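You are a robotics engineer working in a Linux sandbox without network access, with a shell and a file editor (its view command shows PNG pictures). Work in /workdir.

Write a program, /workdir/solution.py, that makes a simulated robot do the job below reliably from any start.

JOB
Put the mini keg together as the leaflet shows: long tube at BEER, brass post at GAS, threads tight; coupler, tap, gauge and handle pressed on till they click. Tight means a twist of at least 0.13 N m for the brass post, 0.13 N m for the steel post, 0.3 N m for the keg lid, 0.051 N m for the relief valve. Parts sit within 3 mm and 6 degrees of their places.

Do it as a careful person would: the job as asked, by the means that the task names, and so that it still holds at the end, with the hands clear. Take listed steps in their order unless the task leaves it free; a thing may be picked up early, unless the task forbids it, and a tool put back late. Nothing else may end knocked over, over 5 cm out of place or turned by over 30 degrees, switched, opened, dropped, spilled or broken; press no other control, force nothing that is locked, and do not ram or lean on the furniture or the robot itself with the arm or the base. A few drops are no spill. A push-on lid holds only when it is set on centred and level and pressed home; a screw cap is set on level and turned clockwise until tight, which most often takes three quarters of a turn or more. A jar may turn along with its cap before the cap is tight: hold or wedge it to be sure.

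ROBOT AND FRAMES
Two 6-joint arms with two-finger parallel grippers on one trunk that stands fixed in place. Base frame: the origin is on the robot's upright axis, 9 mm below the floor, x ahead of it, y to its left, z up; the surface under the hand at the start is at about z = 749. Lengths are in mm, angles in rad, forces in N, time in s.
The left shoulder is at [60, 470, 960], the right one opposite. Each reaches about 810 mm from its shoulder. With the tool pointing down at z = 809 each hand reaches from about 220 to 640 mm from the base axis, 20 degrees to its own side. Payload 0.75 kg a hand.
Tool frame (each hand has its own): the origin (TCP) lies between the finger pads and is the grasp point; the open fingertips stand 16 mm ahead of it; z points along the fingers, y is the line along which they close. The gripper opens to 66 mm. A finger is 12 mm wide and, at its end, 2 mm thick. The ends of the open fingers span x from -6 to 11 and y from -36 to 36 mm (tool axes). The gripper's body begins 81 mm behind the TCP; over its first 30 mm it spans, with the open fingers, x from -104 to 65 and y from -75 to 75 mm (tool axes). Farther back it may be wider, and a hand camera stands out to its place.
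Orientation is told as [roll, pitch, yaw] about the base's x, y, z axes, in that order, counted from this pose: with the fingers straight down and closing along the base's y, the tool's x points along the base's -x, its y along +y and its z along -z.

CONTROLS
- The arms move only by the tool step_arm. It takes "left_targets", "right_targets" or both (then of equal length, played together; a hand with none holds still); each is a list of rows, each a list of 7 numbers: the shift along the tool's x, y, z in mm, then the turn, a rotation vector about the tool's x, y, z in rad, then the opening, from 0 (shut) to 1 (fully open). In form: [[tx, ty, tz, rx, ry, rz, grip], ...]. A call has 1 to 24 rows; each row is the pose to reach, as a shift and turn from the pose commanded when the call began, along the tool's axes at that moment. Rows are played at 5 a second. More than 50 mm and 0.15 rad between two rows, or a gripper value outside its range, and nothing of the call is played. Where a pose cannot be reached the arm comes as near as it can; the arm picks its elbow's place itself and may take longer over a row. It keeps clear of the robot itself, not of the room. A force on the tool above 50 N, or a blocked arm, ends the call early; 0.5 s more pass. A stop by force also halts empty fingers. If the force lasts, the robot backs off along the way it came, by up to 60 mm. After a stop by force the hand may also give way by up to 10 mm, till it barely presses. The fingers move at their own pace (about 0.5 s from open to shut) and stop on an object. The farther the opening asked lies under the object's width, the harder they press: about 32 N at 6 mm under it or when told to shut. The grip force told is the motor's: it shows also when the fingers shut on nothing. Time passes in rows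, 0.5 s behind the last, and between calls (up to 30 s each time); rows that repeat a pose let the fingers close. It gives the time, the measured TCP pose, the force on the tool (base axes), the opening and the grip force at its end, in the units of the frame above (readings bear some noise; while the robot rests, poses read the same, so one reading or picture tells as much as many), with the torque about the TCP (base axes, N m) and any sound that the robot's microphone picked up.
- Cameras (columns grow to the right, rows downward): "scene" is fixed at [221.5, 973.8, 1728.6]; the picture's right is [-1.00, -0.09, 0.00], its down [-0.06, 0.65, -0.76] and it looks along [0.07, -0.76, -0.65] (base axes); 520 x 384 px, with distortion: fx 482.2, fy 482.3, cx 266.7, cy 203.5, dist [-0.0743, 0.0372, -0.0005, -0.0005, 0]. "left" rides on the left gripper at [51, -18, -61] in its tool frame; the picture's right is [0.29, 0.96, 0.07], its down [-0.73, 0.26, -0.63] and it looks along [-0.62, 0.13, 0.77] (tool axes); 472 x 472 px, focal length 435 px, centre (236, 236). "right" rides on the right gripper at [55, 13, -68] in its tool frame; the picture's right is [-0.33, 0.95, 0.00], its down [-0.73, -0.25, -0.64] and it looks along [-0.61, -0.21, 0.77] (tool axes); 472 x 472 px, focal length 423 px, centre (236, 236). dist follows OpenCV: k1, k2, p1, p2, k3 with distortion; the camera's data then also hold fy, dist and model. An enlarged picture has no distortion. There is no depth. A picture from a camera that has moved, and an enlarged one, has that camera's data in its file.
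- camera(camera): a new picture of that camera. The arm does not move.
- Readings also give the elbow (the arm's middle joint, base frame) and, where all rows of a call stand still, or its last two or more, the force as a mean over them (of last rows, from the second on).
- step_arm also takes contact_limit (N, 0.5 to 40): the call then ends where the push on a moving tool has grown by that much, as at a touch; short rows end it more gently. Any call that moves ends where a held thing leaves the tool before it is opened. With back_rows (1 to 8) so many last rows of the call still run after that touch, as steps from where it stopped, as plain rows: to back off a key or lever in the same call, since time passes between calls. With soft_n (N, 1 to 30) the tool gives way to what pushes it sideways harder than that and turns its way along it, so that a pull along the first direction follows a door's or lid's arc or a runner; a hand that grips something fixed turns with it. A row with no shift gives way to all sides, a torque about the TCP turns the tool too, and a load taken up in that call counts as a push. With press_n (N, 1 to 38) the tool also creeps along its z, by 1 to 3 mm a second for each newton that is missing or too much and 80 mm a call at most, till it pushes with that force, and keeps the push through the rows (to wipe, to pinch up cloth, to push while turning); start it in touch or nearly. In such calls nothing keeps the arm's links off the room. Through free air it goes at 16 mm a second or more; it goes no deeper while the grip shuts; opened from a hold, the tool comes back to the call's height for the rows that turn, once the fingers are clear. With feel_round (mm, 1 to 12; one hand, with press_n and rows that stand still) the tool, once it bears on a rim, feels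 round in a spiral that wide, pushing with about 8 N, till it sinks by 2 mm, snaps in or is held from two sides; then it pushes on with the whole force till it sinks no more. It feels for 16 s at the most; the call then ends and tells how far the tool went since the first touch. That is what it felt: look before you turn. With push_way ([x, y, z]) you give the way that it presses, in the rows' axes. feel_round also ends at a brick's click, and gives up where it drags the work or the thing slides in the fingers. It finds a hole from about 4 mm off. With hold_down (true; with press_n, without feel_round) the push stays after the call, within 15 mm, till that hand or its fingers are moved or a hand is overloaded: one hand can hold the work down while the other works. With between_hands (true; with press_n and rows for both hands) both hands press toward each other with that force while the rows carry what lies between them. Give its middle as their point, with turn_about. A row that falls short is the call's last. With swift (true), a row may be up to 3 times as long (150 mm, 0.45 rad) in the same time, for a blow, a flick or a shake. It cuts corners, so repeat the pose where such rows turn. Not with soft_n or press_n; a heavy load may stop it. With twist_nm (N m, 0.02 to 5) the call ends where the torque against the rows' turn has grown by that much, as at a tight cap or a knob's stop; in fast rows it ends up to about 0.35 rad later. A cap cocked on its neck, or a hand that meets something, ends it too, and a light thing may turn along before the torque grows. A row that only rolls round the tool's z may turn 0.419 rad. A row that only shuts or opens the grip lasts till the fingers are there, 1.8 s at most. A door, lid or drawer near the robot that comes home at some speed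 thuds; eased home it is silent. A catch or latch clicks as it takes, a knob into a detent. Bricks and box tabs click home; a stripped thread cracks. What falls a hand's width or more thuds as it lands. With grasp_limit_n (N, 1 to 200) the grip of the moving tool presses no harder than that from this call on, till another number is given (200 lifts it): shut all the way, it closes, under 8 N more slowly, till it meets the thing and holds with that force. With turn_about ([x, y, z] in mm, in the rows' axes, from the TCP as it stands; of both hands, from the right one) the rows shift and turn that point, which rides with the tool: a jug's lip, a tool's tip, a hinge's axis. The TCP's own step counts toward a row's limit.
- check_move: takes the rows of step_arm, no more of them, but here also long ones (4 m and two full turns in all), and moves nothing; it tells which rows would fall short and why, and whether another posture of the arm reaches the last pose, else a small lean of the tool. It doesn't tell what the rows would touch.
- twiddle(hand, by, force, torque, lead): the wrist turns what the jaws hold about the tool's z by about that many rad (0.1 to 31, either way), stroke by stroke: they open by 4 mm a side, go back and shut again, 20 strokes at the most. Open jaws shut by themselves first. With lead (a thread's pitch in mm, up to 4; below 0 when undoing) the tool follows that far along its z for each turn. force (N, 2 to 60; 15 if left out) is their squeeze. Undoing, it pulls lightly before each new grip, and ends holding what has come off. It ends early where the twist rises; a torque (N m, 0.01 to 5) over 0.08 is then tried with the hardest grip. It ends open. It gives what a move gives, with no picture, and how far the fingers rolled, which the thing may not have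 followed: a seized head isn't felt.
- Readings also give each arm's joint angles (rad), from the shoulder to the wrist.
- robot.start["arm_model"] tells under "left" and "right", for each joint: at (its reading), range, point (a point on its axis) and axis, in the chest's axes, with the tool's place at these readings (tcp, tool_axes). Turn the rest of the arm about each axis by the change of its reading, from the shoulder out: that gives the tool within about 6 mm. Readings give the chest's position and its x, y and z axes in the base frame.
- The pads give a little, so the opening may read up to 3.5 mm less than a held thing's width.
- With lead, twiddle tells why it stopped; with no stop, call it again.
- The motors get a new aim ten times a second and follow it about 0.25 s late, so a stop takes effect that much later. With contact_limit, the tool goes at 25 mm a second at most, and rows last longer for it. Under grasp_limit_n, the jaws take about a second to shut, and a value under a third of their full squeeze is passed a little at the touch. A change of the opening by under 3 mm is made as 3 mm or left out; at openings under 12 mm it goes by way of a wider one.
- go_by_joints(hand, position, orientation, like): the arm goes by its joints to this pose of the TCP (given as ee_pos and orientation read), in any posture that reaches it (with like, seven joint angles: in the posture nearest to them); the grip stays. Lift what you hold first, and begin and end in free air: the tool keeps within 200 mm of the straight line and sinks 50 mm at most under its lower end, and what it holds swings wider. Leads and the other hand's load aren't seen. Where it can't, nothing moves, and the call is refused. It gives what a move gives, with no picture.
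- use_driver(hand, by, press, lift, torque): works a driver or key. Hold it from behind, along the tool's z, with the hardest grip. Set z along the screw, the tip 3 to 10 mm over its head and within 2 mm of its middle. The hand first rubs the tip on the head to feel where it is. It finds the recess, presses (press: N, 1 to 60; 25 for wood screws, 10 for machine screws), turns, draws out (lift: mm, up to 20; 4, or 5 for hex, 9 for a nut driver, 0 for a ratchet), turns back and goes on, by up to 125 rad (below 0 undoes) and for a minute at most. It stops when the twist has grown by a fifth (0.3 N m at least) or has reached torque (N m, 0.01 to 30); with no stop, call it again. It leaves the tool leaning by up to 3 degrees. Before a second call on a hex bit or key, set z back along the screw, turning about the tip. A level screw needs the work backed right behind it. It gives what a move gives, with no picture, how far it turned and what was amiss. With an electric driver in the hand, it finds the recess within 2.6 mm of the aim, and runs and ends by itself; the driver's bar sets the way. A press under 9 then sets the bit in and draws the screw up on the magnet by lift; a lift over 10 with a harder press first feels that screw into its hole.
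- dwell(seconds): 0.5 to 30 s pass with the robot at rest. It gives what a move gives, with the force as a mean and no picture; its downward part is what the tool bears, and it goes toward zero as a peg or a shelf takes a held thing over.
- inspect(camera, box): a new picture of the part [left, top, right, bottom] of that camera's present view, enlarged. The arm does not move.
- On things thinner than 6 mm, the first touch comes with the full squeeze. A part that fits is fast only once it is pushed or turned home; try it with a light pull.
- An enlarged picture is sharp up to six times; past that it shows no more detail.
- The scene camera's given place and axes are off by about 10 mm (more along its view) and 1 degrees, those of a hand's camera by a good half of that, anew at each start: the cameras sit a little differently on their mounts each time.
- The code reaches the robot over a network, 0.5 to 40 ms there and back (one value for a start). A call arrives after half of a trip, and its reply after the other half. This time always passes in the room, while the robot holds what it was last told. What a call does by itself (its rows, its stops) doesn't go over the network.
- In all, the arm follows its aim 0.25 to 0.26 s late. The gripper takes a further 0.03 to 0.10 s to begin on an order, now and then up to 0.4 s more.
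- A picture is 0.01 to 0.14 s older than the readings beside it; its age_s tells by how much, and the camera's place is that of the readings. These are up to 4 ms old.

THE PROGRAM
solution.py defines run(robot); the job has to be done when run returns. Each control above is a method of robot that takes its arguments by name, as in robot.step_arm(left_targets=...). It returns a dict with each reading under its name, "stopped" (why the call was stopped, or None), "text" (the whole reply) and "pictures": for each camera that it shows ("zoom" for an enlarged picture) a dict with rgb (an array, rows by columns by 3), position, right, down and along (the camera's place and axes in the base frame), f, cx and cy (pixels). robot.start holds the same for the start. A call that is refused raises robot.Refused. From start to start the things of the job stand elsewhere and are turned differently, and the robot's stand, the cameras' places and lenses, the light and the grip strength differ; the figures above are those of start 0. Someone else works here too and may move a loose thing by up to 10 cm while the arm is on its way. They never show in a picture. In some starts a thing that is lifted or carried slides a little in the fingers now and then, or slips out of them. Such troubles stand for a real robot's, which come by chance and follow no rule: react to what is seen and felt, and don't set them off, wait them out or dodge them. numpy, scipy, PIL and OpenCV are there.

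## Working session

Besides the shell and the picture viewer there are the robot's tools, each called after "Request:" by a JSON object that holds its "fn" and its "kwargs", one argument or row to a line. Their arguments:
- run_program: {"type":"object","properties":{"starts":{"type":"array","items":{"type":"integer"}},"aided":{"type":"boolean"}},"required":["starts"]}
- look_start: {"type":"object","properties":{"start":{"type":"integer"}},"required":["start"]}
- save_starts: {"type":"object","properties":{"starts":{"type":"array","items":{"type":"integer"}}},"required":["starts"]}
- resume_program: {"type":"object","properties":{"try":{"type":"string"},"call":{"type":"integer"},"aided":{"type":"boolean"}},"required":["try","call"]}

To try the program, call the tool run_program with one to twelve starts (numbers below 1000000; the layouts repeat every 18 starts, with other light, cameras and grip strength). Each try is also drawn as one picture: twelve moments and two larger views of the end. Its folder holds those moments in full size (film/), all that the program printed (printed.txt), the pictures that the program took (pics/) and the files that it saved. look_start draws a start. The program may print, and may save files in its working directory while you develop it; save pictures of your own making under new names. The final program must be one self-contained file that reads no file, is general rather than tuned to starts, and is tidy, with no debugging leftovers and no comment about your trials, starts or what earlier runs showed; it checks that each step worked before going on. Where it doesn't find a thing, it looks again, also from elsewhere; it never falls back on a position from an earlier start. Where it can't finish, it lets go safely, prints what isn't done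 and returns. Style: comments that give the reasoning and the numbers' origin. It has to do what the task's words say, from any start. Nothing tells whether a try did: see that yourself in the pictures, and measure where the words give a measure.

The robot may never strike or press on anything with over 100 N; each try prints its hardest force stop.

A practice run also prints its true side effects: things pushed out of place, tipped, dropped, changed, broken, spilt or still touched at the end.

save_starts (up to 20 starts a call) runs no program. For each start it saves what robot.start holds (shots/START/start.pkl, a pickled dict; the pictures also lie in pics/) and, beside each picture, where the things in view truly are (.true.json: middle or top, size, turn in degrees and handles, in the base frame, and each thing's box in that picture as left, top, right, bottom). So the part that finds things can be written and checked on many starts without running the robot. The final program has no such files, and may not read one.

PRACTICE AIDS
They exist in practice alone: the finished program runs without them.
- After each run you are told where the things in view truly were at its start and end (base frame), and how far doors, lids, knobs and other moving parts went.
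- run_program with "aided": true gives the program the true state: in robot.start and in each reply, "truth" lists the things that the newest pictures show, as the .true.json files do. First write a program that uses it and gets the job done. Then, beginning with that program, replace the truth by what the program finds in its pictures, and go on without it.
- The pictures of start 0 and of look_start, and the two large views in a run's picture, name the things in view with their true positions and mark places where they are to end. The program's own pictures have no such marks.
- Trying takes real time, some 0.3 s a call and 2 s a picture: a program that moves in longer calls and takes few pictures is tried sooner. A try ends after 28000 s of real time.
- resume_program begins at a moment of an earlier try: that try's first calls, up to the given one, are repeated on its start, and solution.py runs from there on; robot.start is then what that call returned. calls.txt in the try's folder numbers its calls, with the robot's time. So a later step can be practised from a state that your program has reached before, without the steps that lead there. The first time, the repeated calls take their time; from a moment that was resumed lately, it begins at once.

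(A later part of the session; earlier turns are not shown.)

```bash
cd /workdir; cat src/72* src/80*; tail -60 runs/062_start112/calls.txt | cut -c1-200
```

```text
# ---------------------------------------------------------------------------
# Screwing parts tight and pressing them home.
# ---------------------------------------------------------------------------
def tighten(arm, needed, weight):
    """Turn on in small steps. Gives 2 if the thread came to its end under well over the needed twist, 1 if
    the hand went on turning under more than that twist, as when the pads slip or the keg turns along, and else 0.

    The reading includes about 0.05 N m of the wrist's own friction.
    """
    arm.relax()
    pace = 0.008 + 0.04 * needed  # finer for a small thread, which might strip
    start, twists = arm.tool, np.zeros(int(0.5 / pace))  # those of the last half radian
    for step, angle in enumerate(np.arange(0.02, 1.2, pace), 1):
        # Bearing down steadies the keg, so long as the fingers don't slide down the part.
        force = min(2 * step, weight) * ramp(start[2, 3] - arm.tool[2, 3], 3.8, 2.5)
        arm.bear(start @ turned_about(np.eye(4), rz(angle), PINCH), PINCH, force)
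        twists = np.r_[twists[1:], arm.twist]
        log("   tighten", step, difference(arm.tool, start), arm.force, arm.twist, arm.width)
        if max(sorted(twists)[-2], max(twists) - 0.05) > 1.6 * needed + 0.11:  # one reading alone may be noise
            return 2
        if np.median(twists) > needed + 0.08:
            return 1
    return 0


def screw(room, part):
    """Run a part down its thread, nearly a turn to the stroke, with the wrist's axis right over it; then tighten it."""
    seat, (needed, force, *holds) = part.seat, THREADS[part.name]
    height = check_seat(room, part).height
    arm = arms_near(room, part.place)[0]

    def posture(tips):
        joints = arm.chain.solutions(pose(DOWN, room.seat_pose(seat, height + tips)[:3, 3] + 16 * EZ))[0]
        return np.r_[joints[:5], LOWEST[5] + 0.15]

    poised, snug, tightness, weight = False, False, 0, 40 * needed
    for stroke in range(10):
        tips, width = holds[snug]
        if not poised:
            approach(arm, arm.chain.tool(posture(tips)), posture(tips), opening_for(width * room.scale), 30)
        arm.grip(opening_for(width * room.scale))
        # The pads' middle is beside the wrist's axis; for the last twist it is they that are centred.
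        close_in(arm, arm.chain.tool(posture(tips)) @ at(-PINCH[0] * snug, 0, 0), 0.6)
        squeeze(arm, width * room.scale, part.name, SOFT_TOUCH, 200 if snug else force)
        part.fast = True
        if snug:
            tightness += tighten(arm, needed, weight)
            snug, weight = tightness > 0, min(weight + 12, 32)
        else:
            arm.bear(arm.tool, np.zeros(3), 3)  # else the thread draws the keg up off the table, and it spins along
            stopped = arm.roll(HIGHEST[5] - 0.1 - arm.joints[5], 0.3, twist_nm=0.04 + 0.2 * needed)
            snug = bool(stopped) or stroke > 3  # the threads are 2.7 to 3.5 turns long
        log("stroke", part.name, snug, tightness, arm.joints[5], arm.twist, apply(inv(room.seat_pose(seat, height + tips)), apply(arm.tool, EZ * 16)))
        let_go(arm, 30)
        if tightness > 1:
            break
        poised = refit_keg(room, [arm.look()], 4)
        if not poised:
            find_keg(room)
        height = max(height - 1.4, seat.home)
    else:
        raise Trouble(f"the {part.name} does not get tight")
    if check_seat(room, part).height > seat.home + 1.3:
        raise Trouble(f"the {part.name} is not down its thread")


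def push(room, part, top, opening, headings):
    """Set the fingertips on the top of a part. Gives the arm, its pose and the point of it that touches.

    They open along one of the headings, the earlier the better, and lean where the arm would not reach otherwise.
    """
    choices = list(itertools.product(enumerate(headings), (0, np.pi), np.arange(-0.6, 0.61, 0.1)))
    points = np.array([(3.25 + 5 * np.sign(round(lean, 2)), 0, 16) for *_, lean in choices])  # the tips' lower corner
    tools = np.array([pose(rz(angle + flip + np.pi / 2) @ DOWN @ ry(-lean), top) @ at(*-point)
                      for ((_, angle), flip, lean), point in zip(choices, points)])
    extra = np.array([0.05 * rank + 4 * abs(lean) for (rank, _), _, lean in choices])
    options = []
    for arm in room.arms:
        costs, postures = reach_costs(arm, tools, opening, 25, [part, room.keg], 0)
        best = np.argmin(costs + extra)
        options.append((costs[best] + extra[best], arm, tools[best], points[best], postures[best]))
    cost, arm, tool, point, posture = min(options, key=lambda option: option[0])
    if not np.isfinite(cost):
        raise Trouble(f"no hand reaches the top of the {part.name}")
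    log("push", part.name, arm.side, cost, np.arccos(-tool[2, 2]), posture)
    park(other_arm(arm))
    arm.opening = opening
    arm.travel(arm.reach(shifted(tool, EZ * 25), posture))
    arm.grip(opening, grasp_limit_n=200)
    arm.engaged = True
    return arm, tool, point


def turn_right(room, part):
    """Turn a part on its seat till it points as in the leaflet. Gives how it sits."""
    for attempt in range(4):
        sits = check_seat(room, part)
        if part.name not in POINTED or abs(sits.spin) < 0.04 + 0.015 * attempt:
            return sits
        pinches = [(T, width) for T, width, _, cost in list_grasps(part, room.scale) if cost < 0.2]
        part.T = drag(room, part, pinches, room.seat_pose(part.seat, sits.height))
    raise Trouble(f"the {part.name} does not turn")


def click_on(room, part):
    top, opening = np.multiply(PUSHES[part.name], room.scale)
    sits = turn_right(room, part)
    if not part.fast:
        # The gauge's top is a crest along its y: fingertips that open along it lie across it.
        headings = heading(room.keg.T[:3, 1]) + np.array(sorted(SPINS[:12] - np.pi / 2, key=abs))
        arm, tool, point = push(room, part, apply(room.seat_pose(part.seat, sits.height), EZ * top), opening, headings)
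        arm.aim(shifted(tool, EZ * 3), point, -EZ, 0.7)
        arm.glide(tool)
        for force in range(0, 45, 4):  # push fits take up to 28 N
            if part.fast or arm.force[2] > 40 or norm(apply(arm.tool, point) - apply(tool, point)) > 6:
                break
            arm.bear(tool, point, force)
            log("   bear", force, apply(arm.tool, point) - apply(tool, point), arm.force, part.fast)
        arm.bear(tool, point, 0)
        arm.line(shifted(tool, EZ * 25), 8, 1)
        arm.engaged = False
        turn_right(room, part)
    if not part.fast:
        raise Trouble(f"the {part.name} has not clicked")


def flatten_seal(room, part):
    """Stroke a cocked seal down the neck on both sides till it lies flat."""
    angle, neck = 0, 2 * NECK_RADIUS * room.scale
    for attempt in itertools.count():
        sits = check_seat(room, part)
        if sits.height < 1.5 and sits.tilt < 0.06:
            return
        if attempt == 5:
            raise unseated(room, part, "hangs on the neck's rim")
        angle = heading(part.T[:3, 2]) if sits.tilt > 0.1 else angle + np.pi / 3
        top = room.seat_pose(part.seat, 5.5)[:3, 3]
        arm, tool, point = push(room, part, top, neck + 1.7, angle + np.array([0, 0.3, -0.3, 0.6, -0.6]))
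        if sits.tilt > 0.32 or sits.height > 12:  # it hangs over the rim: opening fingers shove it off from inside
            arm.grip(4)
            arm.aim(shifted(tool, EZ * ((NECK_HEIGHT - 5.5) * room.scale + 1.5)), point, -EZ, 0.5)
            arm.grip(neck - 4)
            log("  spread", arm.width, neck - 4, arm.force)
            arm.grip(neck - 20)
            arm.line(shifted(tool, EZ * 25), 8)
            arm.grip(neck + 1.7)
        arm.aim(shifted(tool, EZ * 20), point, -EZ, 0.5)
        lower(arm, tool, point, 0)
        arm.line(shifted(tool, EZ * 30), 8, 1)
        arm.engaged = False


def fasten(room, part):
    if part.name in THREADS:
        screw(room, part)
    elif part.name in PUSHES:
        click_on(room, part)
    elif part.name == "seal":
        flatten_seal(room, part)
    elif check_seat(room, part).height > part.seat.home + 2:
        raise unseated(room, part, "has not dropped home")
# ---------------------------------------------------------------------------
# The job.
# ---------------------------------------------------------------------------
TRIES = 8  # for each step


def disengage(room):
    """Get the hands off whatever they were at. A part that is still in the fingers stays there."""
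    for arm in room.arms:
        if arm.held:
            arm.grip(arm.opening)
            if arm.width < 0.8:
                room.forget(arm.held)
                arm.held.in_hand = arm.held = None
        if arm.engaged and not arm.held:
            let_go(arm)
        elif arm.engaged or arm.held and arm.held.seat.entry * room.scale + room.keg.place[2] > arm.held.place[2]:
            arm.engaged = False
            arm.line(shifted(arm.tool, EZ * LIFT), 8)


def make_room(room, part):
    """Clear away the nearest neighbour of a part that no grasp gets at. The keg keeps off it from now on."""
    part.cramped = True
    near = [other for other in room.loose if other is not part and on_table(room, other) and other.distance(part.centre) < 150]
    for other in sorted(near, key=lambda other: other.distance(part.centre)):
        with contextlib.suppress(Unreachable):
            return set_aside(room, other, lambda spots: norm(spots - part.centre) - 160)


def persist(room, step, *arguments):
    """Do a step; after trouble, tidy up, look again and try anew."""
    trouble = None
    for attempt in range(TRIES):
        room.failures = attempt
        try:
            if trouble:
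                disengage(room)
                if room.parts:
                    find_keg(room)
                for arm in room.arms:
                    if arm.held and (isinstance(trouble, Lost) or attempt % 3 == 0):
                        set_aside(room, arm.held)
                if isinstance(trouble, Unreachable) and room.at_work:
                    make_room(room, room.at_work)
            return step(room, *arguments)
        except (Trouble, ValueError) as error:
            log("TROUBLE", error, __import__("traceback").format_exc() if not isinstance(error, Trouble) else "")
            trouble = error
    raise trouble


def find_parts(room):
    room.parts = room.parts or [Part(seat, room.scale) for seat in SEATS]
    for _ in range(3):  # a part that is still missing then may be hidden behind the keg, and is searched for in its turn
        survey(room)
        if len(room.holders) == 2 and all(part in room.things for part in room.parts):
            break


def put_on(room, part):
    """Get a part onto its seat, unless it is there."""
    room.at_work = part
    if part in room.loose:
        for arm in room.arms:
            if arm.held not in (None, part):
                set_aside(room, arm.held)
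        if room.over_seat(part) and part.in_hand is None and not part.perched:
            room.forget(part)
    if part not in room.things:  # one that slipped from the fingers may have dropped onto its seat
        room.things.append(part)
        room.fitted.append(part)
        part.T = room.seat_pose(part.seat, part.seat.loose)
        with contextlib.suppress(Trouble):
            check_seat(room, part)
    if not any(arm.held for arm in room.arms):
        place_keg(room)
    if part in room.loose:
        set_on(room, part)


def fit_up_to(room, last):
    """Fit a part, and before it any earlier one that has come off again."""
    for number, part in enumerate(room.parts[:room.parts.index(last) + 1]):
        if not part.done:
            put_on(room, part)
            if part.name == "brass post":  # screwing jolts the keg, so the other poppet is covered first
                put_on(room, room.parts[number + 1])
                room.at_work = part
            fasten(room, part)
            part.done = True


def withdraw(room):
    """Leave the hands empty and clear of the work."""
    with contextlib.suppress(Trouble):
        disengage(room)
    for arm in room.arms:
        with contextlib.suppress(Trouble):
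            if arm.held:
                set_aside(room, arm.held)
    for arm in room.arms:
        with contextlib.suppress(Trouble):
            park(arm)


def run(robot):
    room = Room()
    for side in ("left", "right"):
        Arm(robot, side, room)
    try:
        persist(room, calibrate)
        persist(room, find_parts)
        for part in room.parts:
            persist(room, fit_up_to, part)
        print("The keg is put together.")
    except (Trouble, ValueError) as trouble:
        done = [part.seat for part in room.parts if part.done]
        print(f"Gave up: {trouble}. Not done: {', '.join(seat.name for seat in SEATS if seat not in done)}.")
    finally:
        withdraw(room)
2441 4009.1 s step_arm
2442 4009.1 s inspect
2443 4014.9 s step_arm
2444 4018.7 s step_arm
2445 4018.7 s inspect
2446 4022.0 s step_arm
2447 4022.0 s inspect
2448 4027.7 s step_arm
2449 4028.5 s step_arm
2450 4031.1 s step_arm
2451 4031.1 s inspect
2452 4035.3 s step_arm
2453 4035.3 s inspect
2454 4040.9 s step_arm
2455 4040.9 s inspect
2456 4045.6 s step_arm
2457 4045.6 s inspect
2458 4050.5 s step_arm
2459 4054.7 s step_arm
2460 4054.7 s inspect
2461 4057.7 s step_arm
2462 4057.8 s inspect
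2463 4061.4 s step_arm
2464 4061.4 s inspect
2465 4064.0 s step_arm
2466 4064.1 s inspect
2467 4066.7 s step_arm
2468 4066.7 s inspect
2469 4071.8 s step_arm
2470 4071.8 s inspect
2471 4075.1 s step_arm
2472 4075.2 s inspect
2473 4077.2 s step_arm
2474 4077.2 s inspect
2475 4079.8 s step_arm
2476 4079.8 s inspect
2477 4082.8 s step_arm
2478 4085.8 s step_arm
2479 4085.8 s inspect
2480 4085.8 s inspect
2481 4085.8 s inspect
2482 4085.9 s inspect
2483 4092.3 s step_arm
2484 4096.1 s step_arm
2485 4096.1 s inspect
2486 4096.2 s inspect
2487 4096.2 s inspect
2488 4096.2 s inspect
2489 4102.5 s step_arm
2490 4103.9 s go_by_joints
2491 4108.4 s step_arm
2492 4110.4 s step_arm
2493 4110.5 s inspect
2494 4110.5 s inspect
2495 4110.5 s inspect
2496 4110.6 s inspect
2497 4114.9 s step_arm
2498 4116.3 s go_by_joints
2499 4120.3 s step_arm
2500 4122.8 s step_arm
```

View /workdir/runs/062_start112/film.png

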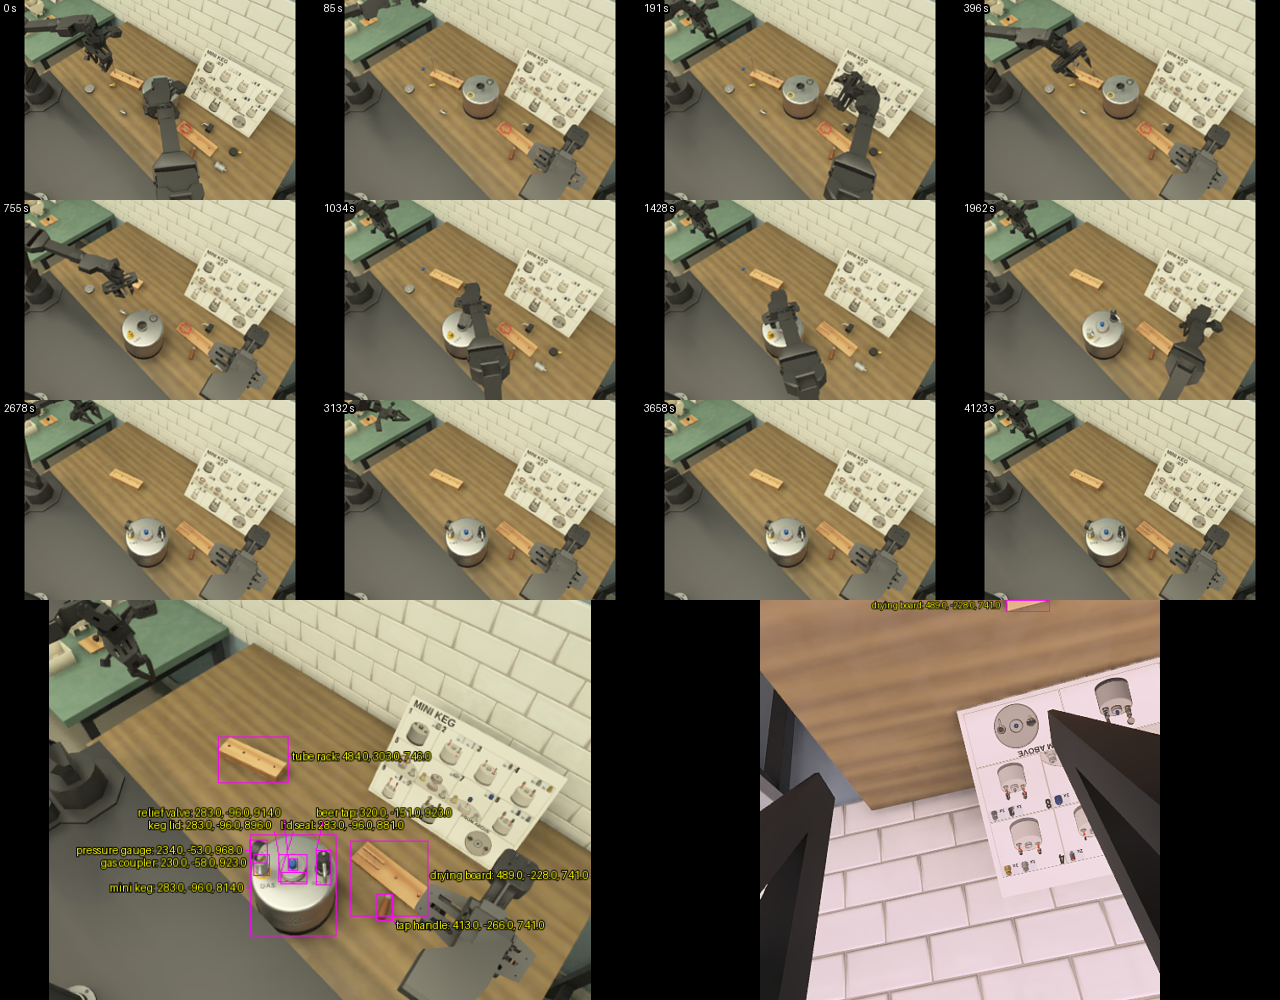

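```bash
cd /workdir && cat tools/raw.py; ls runs/062_start112/pics | tail -8; awk '$2>2150 && $2<2750' runs/062_start112/calls.txt | awk '{print $1,$2,$4}' | grep -v step_arm | tr '\n' ';' | cut -c1-5000
```

```text
#!/usr/bin/env python3
"""raw.py RUNDIR cols size a-b[:step]... -> /tmp/m.png (pictures by call number, for runs without logs)"""
import sys,glob,os,cv2,numpy as np
d,cols,size=sys.argv[1],int(sys.argv[2]),int(sys.argv[3])
F={int(os.path.basename(f).split('_')[0]):f for f in glob.glob('/workdir/runs/%s/pics/*_zoom.png'%d)}
ns=[]
for a in sys.argv[4:]:
    a,_,st=a.partition(':'); r=list(map(int,a.split('-'))); ns+=[n for n in sorted(F) if r[0]<=n<=r[-1]][::int(st or 1)]
ims=[]
for n in ns:
    im=cv2.resize(cv2.imread(F[n])[::-1,::-1],(size,size),interpolation=cv2.INTER_AREA); cv2.putText(im,str(n),(2,12),0,.45,(0,255,255)); ims.append(im)
while len(ims)%cols: ims.append(ims[0]*0)
cv2.imwrite('/tmp/m.png',np.vstack([np.hstack(ims[i:i+cols]) for i in range(0,len(ims),cols)])); print(len(ns))
984_zoom.json
984_zoom.png
985_zoom.json
985_zoom.png
986_zoom.json
986_zoom.png
987_zoom.json
987_zoom.png
1506 2155.9 inspect;1508 2157.7 inspect;1510 2162.9 inspect;1512 2164.7 inspect;1514 2169.3 inspect;1516 2171.1 inspect;1518 2175.9 inspect;1521 2182.2 inspect;1523 2187.7 go_by_joints;1525 2191.2 inspect;1527 2193.6 inspect;1529 2198.8 go_by_joints;1531 2201.7 inspect;1533 2204.0 inspect;1535 2209.0 inspect;1537 2210.8 inspect;1539 2215.1 inspect;1543 2223.9 inspect;1545 2227.8 inspect;1548 2233.1 inspect;1550 2237.6 inspect;1553 2244.3 inspect;1556 2250.7 inspect;1560 2261.1 inspect;1563 2267.5 inspect;1567 2277.6 inspect;1570 2284.8 inspect;1574 2294.6 inspect;1577 2300.8 inspect;1581 2309.5 inspect;1583 2314.0 inspect;1586 2320.4 inspect;1588 2325.1 inspect;1590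 2329.9 inspect;1593 2336.3 inspect;1595 2338.9 inspect;1597 2344.4 inspect;1601 2354.2 inspect;1603 2359.2 go_by_joints;1605 2362.3 inspect;1607 2365.7 inspect;1609 2370.3 go_by_joints;1611 2374.9 inspect;1613 2377.5 inspect;1615 2381.3 inspect;1618 2387.2 inspect;1621 2394.4 inspect;1623 2396.6 inspect;1625 2399.8 inspect;1627 2402.3 inspect;1629 2408.6 go_by_joints;1631 2413.3 inspect;1633 2416.8 inspect;1635 2419.8 go_by_joints;1637 2424.2 inspect;1639 2428.9 inspect;1641 2433.4 inspect;1643 2436.2 inspect;1646 2445.5 inspect;1647 2445.5 inspect;1648 2445.5 inspect;1649 2445.6 inspect;1652 2451.8 inspect;1653 2451.9 inspect;1654 2451.9 inspect;1655 2451.9 inspect;1658 2457.3 inspect;1661 2464.0 inspect;1663 2466.8 inspect;1665 2469.0 inspect;1667 2471.2 inspect;1669 2473.4 inspect;1671 2476.0 inspect;1674 2483.9 inspect;1676 2485.9 inspect;1678 2488.3 inspect;1680 2491.6 inspect;1682 2495.6 inspect;1684 2498.0 inspect;1687 2509.7 inspect;1689 2514.7 inspect;1691 2520.3 inspect;1693 2524.9 inspect;1695 2530.3 inspect;1697 2535.5 inspect;1699 2537.7 inspect;1701 2541.5 go_by_joints;1703 2545.3 inspect;1705 2551.0 go_by_joints;1708 2556.3 inspect;1710 2561.2 go_by_joints;1712 2564.5 inspect;1714 2566.6 inspect;1716 2571.2 inspect;1718 2573.7 inspect;1720 2578.2 inspect;1722 2582.2 inspect;1724 2586.4 go_by_joints;1726 2590.0 inspect;1728 2591.8 inspect;1730 2597.1 inspect;1732 2599.7 inspect;1734 2604.8 inspect;1738 2613.8 inspect;1741 2620.0 inspect;1745 2629.7 inspect;1747 2634.8 inspect;1750 2642.2 inspect;1752 2645.6 inspect;1754 2648.0 inspect;1756 2652.9 inspect;1759 2658.6 inspect;1761 2661.2 inspect;1764 2666.8 inspect;1766 2670.2 inspect;1768 2673.6 inspect;1770 2678.5 inspect;1772 2682.0 inspect;1774 2686.6 inspect;1776 2692.2 inspect;1778 2696.7 inspect;1780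 2700.8 inspect;1783 2707.0 inspect;1786 2714.0 inspect;1788 2718.2 inspect;1790 2721.1 inspect;1792 2725.5 inspect;1797 2739.7 inspect;1799 2743.3 inspect;1801 2746.9 inspect;
```

```bash
cd /workdir && cat src/65* src/62*
```

```text
# ---------------------------------------------------------------------------
# Picking up, carrying and putting down.
# ---------------------------------------------------------------------------
SOFT_TOUCH = 5  # under 8 N the fingers close slowly, and don't jolt the keg


def approach(arm, tool, joints, opening, back=BACK_OFF):
    """Come to the back-off pose of a grasp."""
    park(other_arm(arm))
    arm.opening = opening
    arm.travel(arm.chain.nearest(tool @ at(0, 0, -back), joints))


def close_in(arm, tool, tolerance=0.8):
    """Go in along the fingers, making sure of the aim before they pass the part."""
    arm.engaged = True
    arm.aim(tool @ at(0, 0, -18), PINCH, tool[:3, 2], tolerance)
    for _ in range(3):  # a stretched arm takes a while to settle
        arm.glide(tool)
        miss = apply(arm.tool, PINCH) - apply(tool, PINCH)
        log("   in", miss)
        if miss @ tool[:3, 2] > -0.8:
            break
    if norm(miss) > 6:
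        raise Trouble(f"something is in the {arm.side} fingers' way")
    arm.relax()


def squeeze(arm, width, name, *forces):
    """Shut the fingers on something of that width, with one force after the other."""
    before = arm.tool
    for force in forces:
        arm.grip(0, grasp_limit_n=force)
    log("squeeze", name, arm.width, width, difference(arm.tool, before)[:3])
    if not max(width - 5, 0.8) < arm.width < width + 3.5:
        raise Trouble(f"the fingers missed the {name}")


def let_go(arm, back=BACK_OFF):
    """Open the fingers and draw them back."""
    width, part = arm.width, arm.held
    arm.relax()
    plays = [12] if arm.opening < width - 2 else []
    if part:
        part.in_hand = arm.held = None
        # A quick release flicks a light part, so the fingers ease off first. But the seal must be free before it can tip.
        plays = [20] if part.name == "seal" else [-2, 2.5, 12]
    for play in plays:
        if width + play > arm.opening:
            arm.grip(min(width + play, WIDEST))
    arm.engaged = False
    arm.line(arm.tool @ at(0, 0, -back), 8, 1)


def look_again(room, arm, part, grasp):
    """A last look before a grasp, as the part may have been moved meanwhile. Gives its pose."""
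    picture = arm.look(apply(part.T @ grasp, PINCH), 100)
    fit = locate([picture], part.shape, part.T, 5, spread([1, 1, 0.3], [0.01, 0.01, 0.03]), room.solids(part.centre, [part]))
    log("relook", fit.score, fit.count, difference(fit.T, part.T))
    if fit.score < 0.28 or norm(apply(fit.T, part.middle) - part.centre) > 4:
        raise Trouble(f"the {part.name} is no longer where it was")
    return fit.T


def pick_up(room, part, move):
    arm = move.arm
    approach(arm, part.T @ move.grasp, move.postures[0], move.opening)
    part.T = look_again(room, arm, part, move.grasp)
    close_in(arm, part.T @ move.grasp)
    squeeze(arm, move.width, part.name, 10 if part.name == "seal" else 200)
    part.in_hand, arm.held = inv(arm.tool) @ part.T, part
    part.in_hand[1, 3] -= apply(part.in_hand @ move.grasp, PINCH)[1]  # the fingers centre it
    start = arm.tool
    arm.line(shifted(start, EZ * LIFT), 8)
    if arm.force[2] < -9:  # the heaviest part and the joints' friction read as 6 N
        arm.line(start, 8)
        let_go(arm)
        raise Trouble(f"the {part.name} is caught on something")
    arm.engaged = False


def lower(arm, tool, point, beyond):
    """Glide down to a pose, keeping a point of the tool on its line, and on by up to beyond till something holds it up."""
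    goal, correction, wanted, forces = apply(tool, point), np.zeros(3), np.inf, [arm.force[2]]
    for count in range(30):
        miss = apply(arm.tool, point) - goal
        # Sticking joints alone can hold the arm back by several mm, but they don't read as an upward force.
        behind, push = miss[2] - wanted, arm.force[2] - np.median(forces)
        if miss[2] < 0.5 - beyond or behind > (0.5 if push > 4.5 else 3 if push > 2 else 5 if miss[2] < 1.5 else 10):
            break
        forces.append(arm.force[2])
        if count and norm(miss[:2]) > 0.5:
            correction = np.clip(correction - 0.7 * miss * [1, 1, 0], -2, 2)
        wanted = min(wanted, miss[2]) - np.clip(min(miss[2], wanted), 2, 2 if behind > 2.5 else 5 if count < 5 else 20)
        arm.haul(shifted(tool, correction + EZ * wanted))
        log("   lower", apply(arm.tool, point) - goal, wanted, arm.force)
    return apply(arm.tool, point)[2] - goal[2]


def fit_in_hand(room, arm, pictures):
    """Measure how the part sits in the fingers, where it may have slid or swung about the pinch."""
    part, pinch = arm.held, apply(arm.tool, PINCH)
    others = room.solids(part.place, [part])
    for picture in pictures:
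        cover_fingers(picture, room.arms, arm)
    best = Fit(part.T)
    soft = part.name == "seal"  # it also droops from the pinched place, by up to 0.2 rad
    prior = spread([2, 0.7, 2], 0.1 if soft else [0.03, 0.06, 0.03], arm.tool[:3, :3])
    for reach, swung in [(3, 0)] + [(3 if soft else 10, swung) for swung in (0, 0.2, -0.2, 0.4, -0.4, 0.6, -0.6, 0.8, -0.8)]:
        for droop in (0, 0.08, -0.08, 0.16, -0.16, 0.24, -0.24) if soft else [0]:
            T = turned_about(part.T, rot(arm.tool[:3, :2] @ [droop, swung]), pinch)
            pivot = lever(pinch - T[:3, 3])
            fit = locate(pictures, part.shape, T, reach, pivot.T @ prior @ pivot, others)
            fit.score *= ramp(colour_match(pictures, part, fit.T, others), -0.1, 0.5)
            if fit.score > best.score + 0.03:
                best = fit
        if best.score > (0.4 if soft else 0.5):
            break
    log("  in hand", best.score, best.count, colour_match(pictures, part, best.T, others), difference(best.T, part.T), apply(inv(room.keg.T), best.T[:3, 3]) / room.scale)
    if best.score < 0.2:
        raise Lost(f"the {part.name} is not seen in the fingers")
    part.T, part.in_hand = best.T, inv(arm.tool) @ best.T


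def keg_views(room, watcher, point, span):
    """Two close pictures of a point on the keg, both set right by the keg itself.

    The first is the watcher's. So is the second, from another side, if the other hand's camera is turned away.
    """
    keg = room.keg

    def wide_and_near(arm):
        return arm.look((point + keg.place) / 2, 230), arm.look(point, span)

    pairs, second = [wide_and_near(watcher)], other_arm(watcher)
    if not second.faces(point):
        with contextlib.suppress(Trouble):
            watch(watcher, point, 0.4, [keg, room.at_work], (watcher.eye - point) * [1, 1, 0])
            second = watcher
        log("  second view")
    pairs.append(wide_and_near(second))
    wide, near = zip(*pairs)
    if not (refit_keg(room, wide) or refit_keg(room, wide[:1])):
        raise Trouble("the keg is no longer where it was")
    for pair in pairs:
        # What is left of a camera's error shifts keg and part alike, so the keg tells it.
        own = fit_outline(pair, keg.shape, keg.T, spread(0.5, 0.002), room.solids(keg.place, [keg]), (5, 3, 2, 1.3, 1))
        for picture in pair if own.score > 0.5 else ():
            picture.camera = keg.T @ inv(own.T) @ picture.camera
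    return near


def put_down(room, part, move):
    arm = move.arm
    arm.travel(arm.chain.nearest(shifted(move.target, EZ * 30) @ inv(part.in_hand), move.postures[1]))
    pictures = [arm.look(part.centre, part.length + 50)]
    if abs(move.target[2, 2]) > 0.9:  # to be stood up it has to be upright, which one camera tells poorly
        with contextlib.suppress(Trouble):
            watch(other_arm(arm), part.centre, 0.5, [part], pictures[0].eye - part.centre)
            pictures.append(other_arm(arm).look(part.centre, part.length + 50))
    with contextlib.suppress(Lost):  # then it is put down by feel
        fit_in_hand(room, arm, pictures)
    tool = workable(arm, move.target, 10)
    arm.engaged = True
    arm.aim(shifted(tool, EZ * 8), PINCH, -EZ, 2.0)
    lower(arm, tool, PINCH, 3)
    let_go(arm)


def workable(arm, target, rise):
    """The tool pose that brings the held part to the target, if the hand still fits there."""
    tool = target @ inv(arm.held.in_hand)
    joints = np.array([arm.reach(shifted(tool, EZ * height)) for height in (0, rise)])
    if arm.clearance(joints, [other_arm(arm)], opening_for(arm.width - 2)).min() < -1:
        raise Trouble(f"the {arm.held.name} has slid too far in the fingers")
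    return tool


def bring(room, part, goals, rise, deliver):
    """Get the part into a hand that can take it to one of the goals, and deliver it there."""
    for _ in range(6):
        if part.in_hand is None and not (part in room.things and (part.perched or examine(room, part))):
            find_keg(room)
            survey(room)
            if not (part in room.things and examine(room, part)):
                raise Trouble(f"the {part.name} is not found")
        part.perched = False
        part.fast &= room.over_seat(part)
        if part.fast:  # lifted, it would take the keg along
            raise Trouble(f"the {part.name} is fast, but seems out of place")
        move = Move(room, part, goals(), rise)
        if part.in_hand is None:
            with part.trying(move.arm, part.T @ move.grasp):
                pick_up(room, part, move)
        with part.trying(move.arm, move.target @ move.grasp):
            (deliver if move.final else put_down)(room, part, move)
        if move.final:
            return
    raise Trouble(f"the {part.name} gets no nearer to its place")


def set_aside(room, part, keep_off=None):
    bring(room, part, lambda: table_poses(part, free_spots(room, part, 6, keep_off)), LIFT, put_down)


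def drag(room, thing, pinches, target):
    """Slide and turn an upright thing toward the target, as far as one grasp allows."""
    way = difference(target, thing.T)
    count = int(max(norm(way[:3]) / 15, abs(way[5]) / 0.2)) + 1
    stations = [nudged(thing.T, way * share) for share in np.arange(1, count + 1) / count]
    grasps, widths = map(np.array, zip(*pinches))
    options, heavy = [], thing is room.keg
    riders = room.fitted if heavy else []
    for arm in room.arms:
        costs, postures = reach_costs(arm, thing.T @ grasps, opening_for(widths), 0, [] if heavy else [thing], 30)
        costs += room.whims(len(costs)) + 2 + 2 * grasps[:, 2, 2]  # from above, a turn is the wrist's alone
        for index in np.flatnonzero(np.isfinite(costs)):
            path = np.vstack([postures[index], arm.chain.solutions(stations @ grasps[index])[:, int(postures[index, 4] < 0)]])
            fine = (leeway(path[1:]) > 0.1) & (np.abs(path[1:, 4]) > 0.4) & (np.abs(np.diff(path, axis=0)).max(1) < 0.6)
            steps = np.minimum.accumulate(fine).sum()
            # Pulled across the line of the pads, the keg swings about that line and tips instead of sliding.
            across = norm(np.cross(arm.chain.tool(path[:steps + 1])[:, :3, 1], unit(way[:3]))).max() * heavy
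            options.append((costs[index] + 6 * (1 - steps / count) + 12 * across ** 4, steps, arm, index, path))
    for _, steps, arm, index, path in sorted(options, key=lambda option: option[0]):
        if steps and arm.clearance(path[:steps + 1], [thing, *riders, other_arm(arm)], opening_for(widths[index])).min() > 2:
            break
    else:
        raise Trouble(f"no grasp moves the {thing.name}")
    log("drag", thing.name, arm.side, way, steps, count, "tilt", np.arccos(-grasps[index][2, 2]))
    approach(arm, thing.T @ grasps[index], path[0], opening_for(widths[index]), 30)
    if not heavy:
        look_again(room, arm, thing, grasps[index])
    elif not refit_keg(room, [arm.look()], 3):
        raise Trouble("the keg is no longer where it was")
    close_in(arm, thing.T @ grasps[index])
    squeeze(arm, widths[index], thing.name, SOFT_TOUCH, 200 if heavy else 12)
    start, lean, rise = arm.tool, np.zeros(2), 0.0
    for station in stations[:steps]:
        # The keg is heavier than the payload, so it stays on the table. A pull upward eases it along,
        # and the wrist leans against its tipping.
        tool = station @ inv(thing.T) @ start
        arm.haul(nudged(tool, heavy * np.r_[0, 0, rise + 8, -lean, 0]))
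        log("   haul", difference(arm.tool, tool), arm.force)
        miss = difference(arm.tool, tool)
        lean, rise = np.clip(lean + miss[3:5], -0.08, 0.08), np.clip(miss[2], 0, 5)
        if miss[2] > 10:  # it is tipping all the same: set it back on its foot
            arm.haul(shifted(arm.tool, -miss[2] * (EZ + unit(way[:3]) * KEG_HEIGHT / KEG_RADIUS)))
            break
    arm.relax()
    moved = arm.tool @ inv(start) @ thing.T
    let_go(arm, 30)
    return pose(rz(heading(moved[:3, 0])), np.r_[moved[:2, 3], thing.place[2]])
# ---------------------------------------------------------------------------
# Finding things: where to look from, and what to make of the pictures.
# ---------------------------------------------------------------------------
def park(arm):
    """Fold the arm back over its own side of the table, where the other never comes."""
    home = np.array([-0.15 * arm.sign, -0.55, 2.0, 0, 1.3, 0])
    if norm((arm.joints - home)[:3]) > 0.1:
        arm.travel(home, rest=0)


def other_arm(arm):
    return next(other for other in arm.room.arms if other is not arm)


def arms_near(room, point):
    return sorted(room.arms, key=lambda arm: norm(arm.shoulder - point))


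def free_arm(room, point):
    """The nearer arm with an empty hand, once the other is out of its way."""
    arm = next(arm for arm in arms_near(room, point) if not arm.held)
    park(other_arm(arm))
    return arm


def viewpoints(arm, point, elevation, ignore, beside, far):
    """Postures from which the camera sees the point, best at right angles to another line of sight."""
    room, other = arm.room, other_arm(arm)
    elevations = np.unique(np.clip(elevation + np.array([-0.45, -0.2, 0, 0.25, 0.55]), 0.15, 1.5))
    choices = np.array(list(itertools.product(far + np.array([0, 80, 180, 310]), SPINS, elevations)))
    rays = direction(choices[:, 1], choices[:, 2]).T
    sight = point + rays[:, None] * np.linspace(25, choices[:, 0], 25).T[..., None]
    sight = np.concatenate([sight, np.zeros(sight.shape[:2] + (1,))], -1)
    theirs = other.balls(other.joints)[0]
    gaps = np.minimum(room.clearance(sight, [*ignore, *room.unknown, "table"], 25.0),
                      (cdist(sight[:, 1:].reshape(-1, 4)[:, :3], theirs[:, :3]) - theirs[:, 3]).reshape(len(sight), -1).min(1))
    costs = (25 - gaps) / 8 + choices[:, 0] / 300 + 2 * np.abs(choices[:, 2] - elevation) + room.whims(len(choices))
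    if beside is not None:
        costs += 4 * (rays @ unit(beside)) ** 2
    rolls = turns_about_z(SPINS[::2]) @ inv(arm.mount)
    tools = np.array([aimed(arm, eye, point, 0) @ arm.mount for eye in sight[:, -1, :3]])[:, None] @ rolls
    joints = arm.chain.solutions(tools)
    costs = costs[:, None, None] + 0.25 * norm(joints - arm.joints)
    usable = (leeway(joints) > 0.08) & (np.abs(joints[..., 4]) > 0.4) & (outreach(joints) > 0.25)
    joints = joints[usable][np.argsort(costs[usable])]
    for first in range(0, len(joints), 100):
        clear = np.flatnonzero(arm.clearance(joints[first:first + 100], opening=WIDEST) > 40)
        if len(clear):
            yield joints[first + clear[0]]


def watch(arm, point, elevation, ignore, beside=None, far=170.0):
    arm.opening = WIDEST
    for joints in itertools.islice(viewpoints(arm, point, elevation, ignore, beside, far), 6):
        with contextlib.suppress(NoWay):
            return arm.travel(joints)
    raise Trouble(f"the {arm.side} camera has no view of the work")


def calibrate(room):
    calibration, keg = Calibration(room), room.keg
    with room.unsurveyed():
        for arm in room.arms:
            park(arm)
            if not calibration.see_fingers(arm):
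                watch(arm, np.array([350, room.chance.uniform(200, 500) * arm.sign, room.table]), 1.3, [], far=400)
                if not calibration.see_fingers(arm):  # against another background
                    raise Trouble(f"the {arm.side} camera does not see its fingers")
        for arm in room.arms:
            for x, y, elevation in ((450, 0, 1.0), (380, -150, 1.2), (380, 150, 1.2),
                                    (550, 0, 1.3), (450, 330, 1.1), (450, -330, 1.1)):  # together these views cover the table
                if not calibration.sightings[arm]:
                    guess = np.array([x, y, keg.place[2]]) if calibration.first_guess is None else keg.place + [0, y / 6, 0]
                    watch(arm, guess, elevation, [keg], far=430)
                    calibration.see_keg(arm, keg)
            if not calibration.sightings[arm]:
                raise Trouble("the keg is not found")
            for joints in calibration.views(arm, keg, 12):
                with contextlib.suppress(Trouble):
                    arm.travel(joints)
                    calibration.see_keg(arm, keg)
            park(arm)
    misfit = calibration.residuals(calibration.values).std()  # about 0.8 when all is well
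    log("cal", room.scale, room.table, keg.place, misfit, [len(s) for s in calibration.sightings.values()])
    if misfit > 1.8 or min(map(len, calibration.sightings.values())) < 9:
        raise Trouble("the views of the keg disagree")


def refit_keg(room, pictures, reach=8.0):
    """Follow the keg, which slides a little when it is worked on and may turn along with a thread. Gives whether it was seen."""
    keg, start = room.keg, room.keg.T
    pivot = room.seat_pose(room.at_work.seat, 0)[:3, 3] if room.at_work else keg.place
    best = Fit(start, 0.38)  # a right fit scores 0.4 or more, a wrong one 0.25 at most
    for turn in (0, -0.15, 0.15, -0.35, -0.55, -0.75, -0.95, -1.15):
        room.move_keg(turned_about(start, rz(turn), pivot))
        others = room.solids(keg.place, [keg])
        fit = locate(pictures, keg.shape, keg.T, reach, spread([reach, reach, 0.01], [1e-4, 1e-4, 0.08]), others)
        ports = fit_outline(pictures, keg.shape[1:], fit.T, spread(0.5, 0.002), others, (2, 1.3, 1))
        if turn or ports.count:  # the round body fits at any heading, so the ports have to fit by themselves as well
            fit.score = min(fit.score, ports.score)
        log("  keg", fit.score, fit.count, difference(fit.T, start)[[0, 1, 5]])
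        best = max(best, fit, key=lambda fit: fit.score)
        if best.score > 0.54:
            break
    room.move_keg(pose(rz(heading(best.T[:3, 0])), np.r_[best.T[:2, 3], start[2, 3]]))
    return best.count > 0


def find_keg(room):
    """Look at the keg where it was; if it is not there, search from farther and farther."""
    keg, beside = room.keg, None
    for far in (280, 400, 450, 500):
        arm = free_arm(room, keg.place)
        watch(arm, keg.place, 1.1, [keg, *room.fitted], beside, far)
        picture = arm.look(keg.place, far)
        beside = (picture.eye - keg.place) * [1, 1, 0]
        fit = spot_keg(room, picture)
        if fit.score > 0.4:
            room.move_keg(pose(rz(heading(fit.T[:3, 0])), picture.on_level(picture.project(fit.T[:3, 3]), keg.place[2])))
        if refit_keg(room, [picture]):
            return
    raise Trouble("the keg is not found")


def close_ups(room, point, span, ignore, far):
    """Two pictures of a place, from directions as different as can be."""
    arm, pictures = free_arm(room, point), []
    for _ in range(2):
        watch(arm, point, 0.9, ignore, pictures[0].eye - point if pictures else None, far)
        pictures.append(arm.look(point, span))
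    return pictures


def overlap(part, T, other, theirs):
    apart = cdist(apply(T, part.skin[::20]), apply(theirs, other.skin[::20]))
    return min(apart.min(0).mean(), apart.min(1).mean()) < 9


def allot(missing, finds):
    """Share out the places where something was seen among the missing parts, so that the fits add up best."""
    places = []
    for part, fit in sorted(finds, key=lambda find: -find[1].score):
        fits = next((fits for first, T, fits in places if overlap(part, fit.T, first, T)), {})
        if not fits:
            places.append((part, fit.T, fits))
        fits.setdefault(part.name, fit)
    gains = np.array([[fits[part.name].score - LIKELY if part.name in fits else 0 for *_, fits in places] for part in missing])
    return {missing[i]: places[j][2][missing[i].name] for i, j in zip(*linear_sum_assignment(-gains)) if gains[i, j] > 0}


def survey(room):
    """Map the table, and find the loose parts whose places are not known."""
    pictures = []
    for arm in room.arms:
        park(arm)
    with room.unsurveyed():
        for arm in room.arms:
            for x, y in ((330, 540), (330, 320), (330, 100), (600, 100), (600, 320), (600, 540)):
                scatter = np.r_[room.chance.uniform(-40, 40, 2), 0]  # another survey sees behind other things
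                watch(arm, np.array([x, y * arm.sign, room.table]) + scatter, 1.5, room.things, far=430)
                pictures.append(arm.look())
            park(arm)
        plan = TableMap(room, pictures)
        room.forget(*room.holders, room.backdrop, *(part for part in room.loose if part.in_hand is None and plan.lacks(part)))
        room.top, room.backdrop = plan.top, Thing("backdrop", [Backdrop(plan.behind)], at(0, 0, room.table))
        seen = filter(plan.find_holder, (Thing(name, sized(name, room.scale)) for name in ("rack", "board")))
        room.holders = list({holder.name: holder for holder in [*room.holders, *seen]}.values())
        room.things += [room.backdrop, *room.holders]
        # Each spot is the point under it, how far round it to search, and the picture's middle height and span.
        spots = []
        for holder in room.holders:
            places, look = (SLOTS, (7, 45, 100)) if holder.name == "rack" else ((-66, 0, 66), (36, 20, 140))
            spots += [(apply(holder.T, EX * x * room.scale), *look) for x in places]
        spots += [(foot, 30, 15, 140) for foot in plan.spots()]
        spots += [(apply(room.keg.T, 55 * direction(angle, 0)), 40, 15, 160) for angle in SPINS[3::6]]
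        missing = [part for part in room.loose if part not in room.things]
        finds, chosen = [], {}
        for foot, reach, height, span in spots:
            sure = [part for part, fit in chosen.items() if fit.score > SURE]
            if len(sure) == len(missing):
                break
            with contextlib.suppress(Trouble):
                views = close_ups(room, foot + EZ * height, span, room.loose + room.holders, 320)
                log("SPOT", foot.round(1).tolist(), reach)
                for part in {part.name: part for part in missing}.values():
                    fit = recognise(room, views, part, foot, reach)
                    if fit.score > 0.15:
                        log("   ", part.name, fit.score, np.array(fit.parts), fit.count, apply(fit.T, part.middle))
                    if fit.score > LIKELY and not any(overlap(part, fit.T, other, other.T)
                                                      for other in room.loose + room.fitted if other not in missing):
                        finds.append((part, fit))
            chosen = allot(missing, finds)
    for part, fit in chosen.items():
        log("found", part.name, fit.score, apply(fit.T, part.middle), fit.T[2, :3])
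        part.T = fit.T
        room.things.append(part)


def examine(room, part):
    """Measure a loose part's pose from near by. Gives whether it is where it was."""
    foot = np.r_[part.centre[:2], room.keg.place[2] if part.centre[2] > room.keg.place[2] else room.table]
    pictures = close_ups(room, part.centre, part.length + 70, [part], 170 + part.length / 2)
    fit = recognise(room, pictures, part, foot, 7 if part.name in RACKED and part.T[2, 2] > 0.9 else 22)
    log("examine", part.name, fit.score, np.array(getattr(fit, "parts", 0)), difference(fit.T, part.T)[:3], fit.T[2, :3])
    if fit.score > LIKELY:
        part.T = fit.T
    else:
        room.forget(part)
    return fit.score > LIKELY
```

```bash
cd /workdir && ls runs/062_start112/pics | sort -n | tail -3; python3 tools/raw.py 062_start112 7 200 1535-1660
```

```text
2575_zoom.png
2576_zoom.json
2576_zoom.png
50
```

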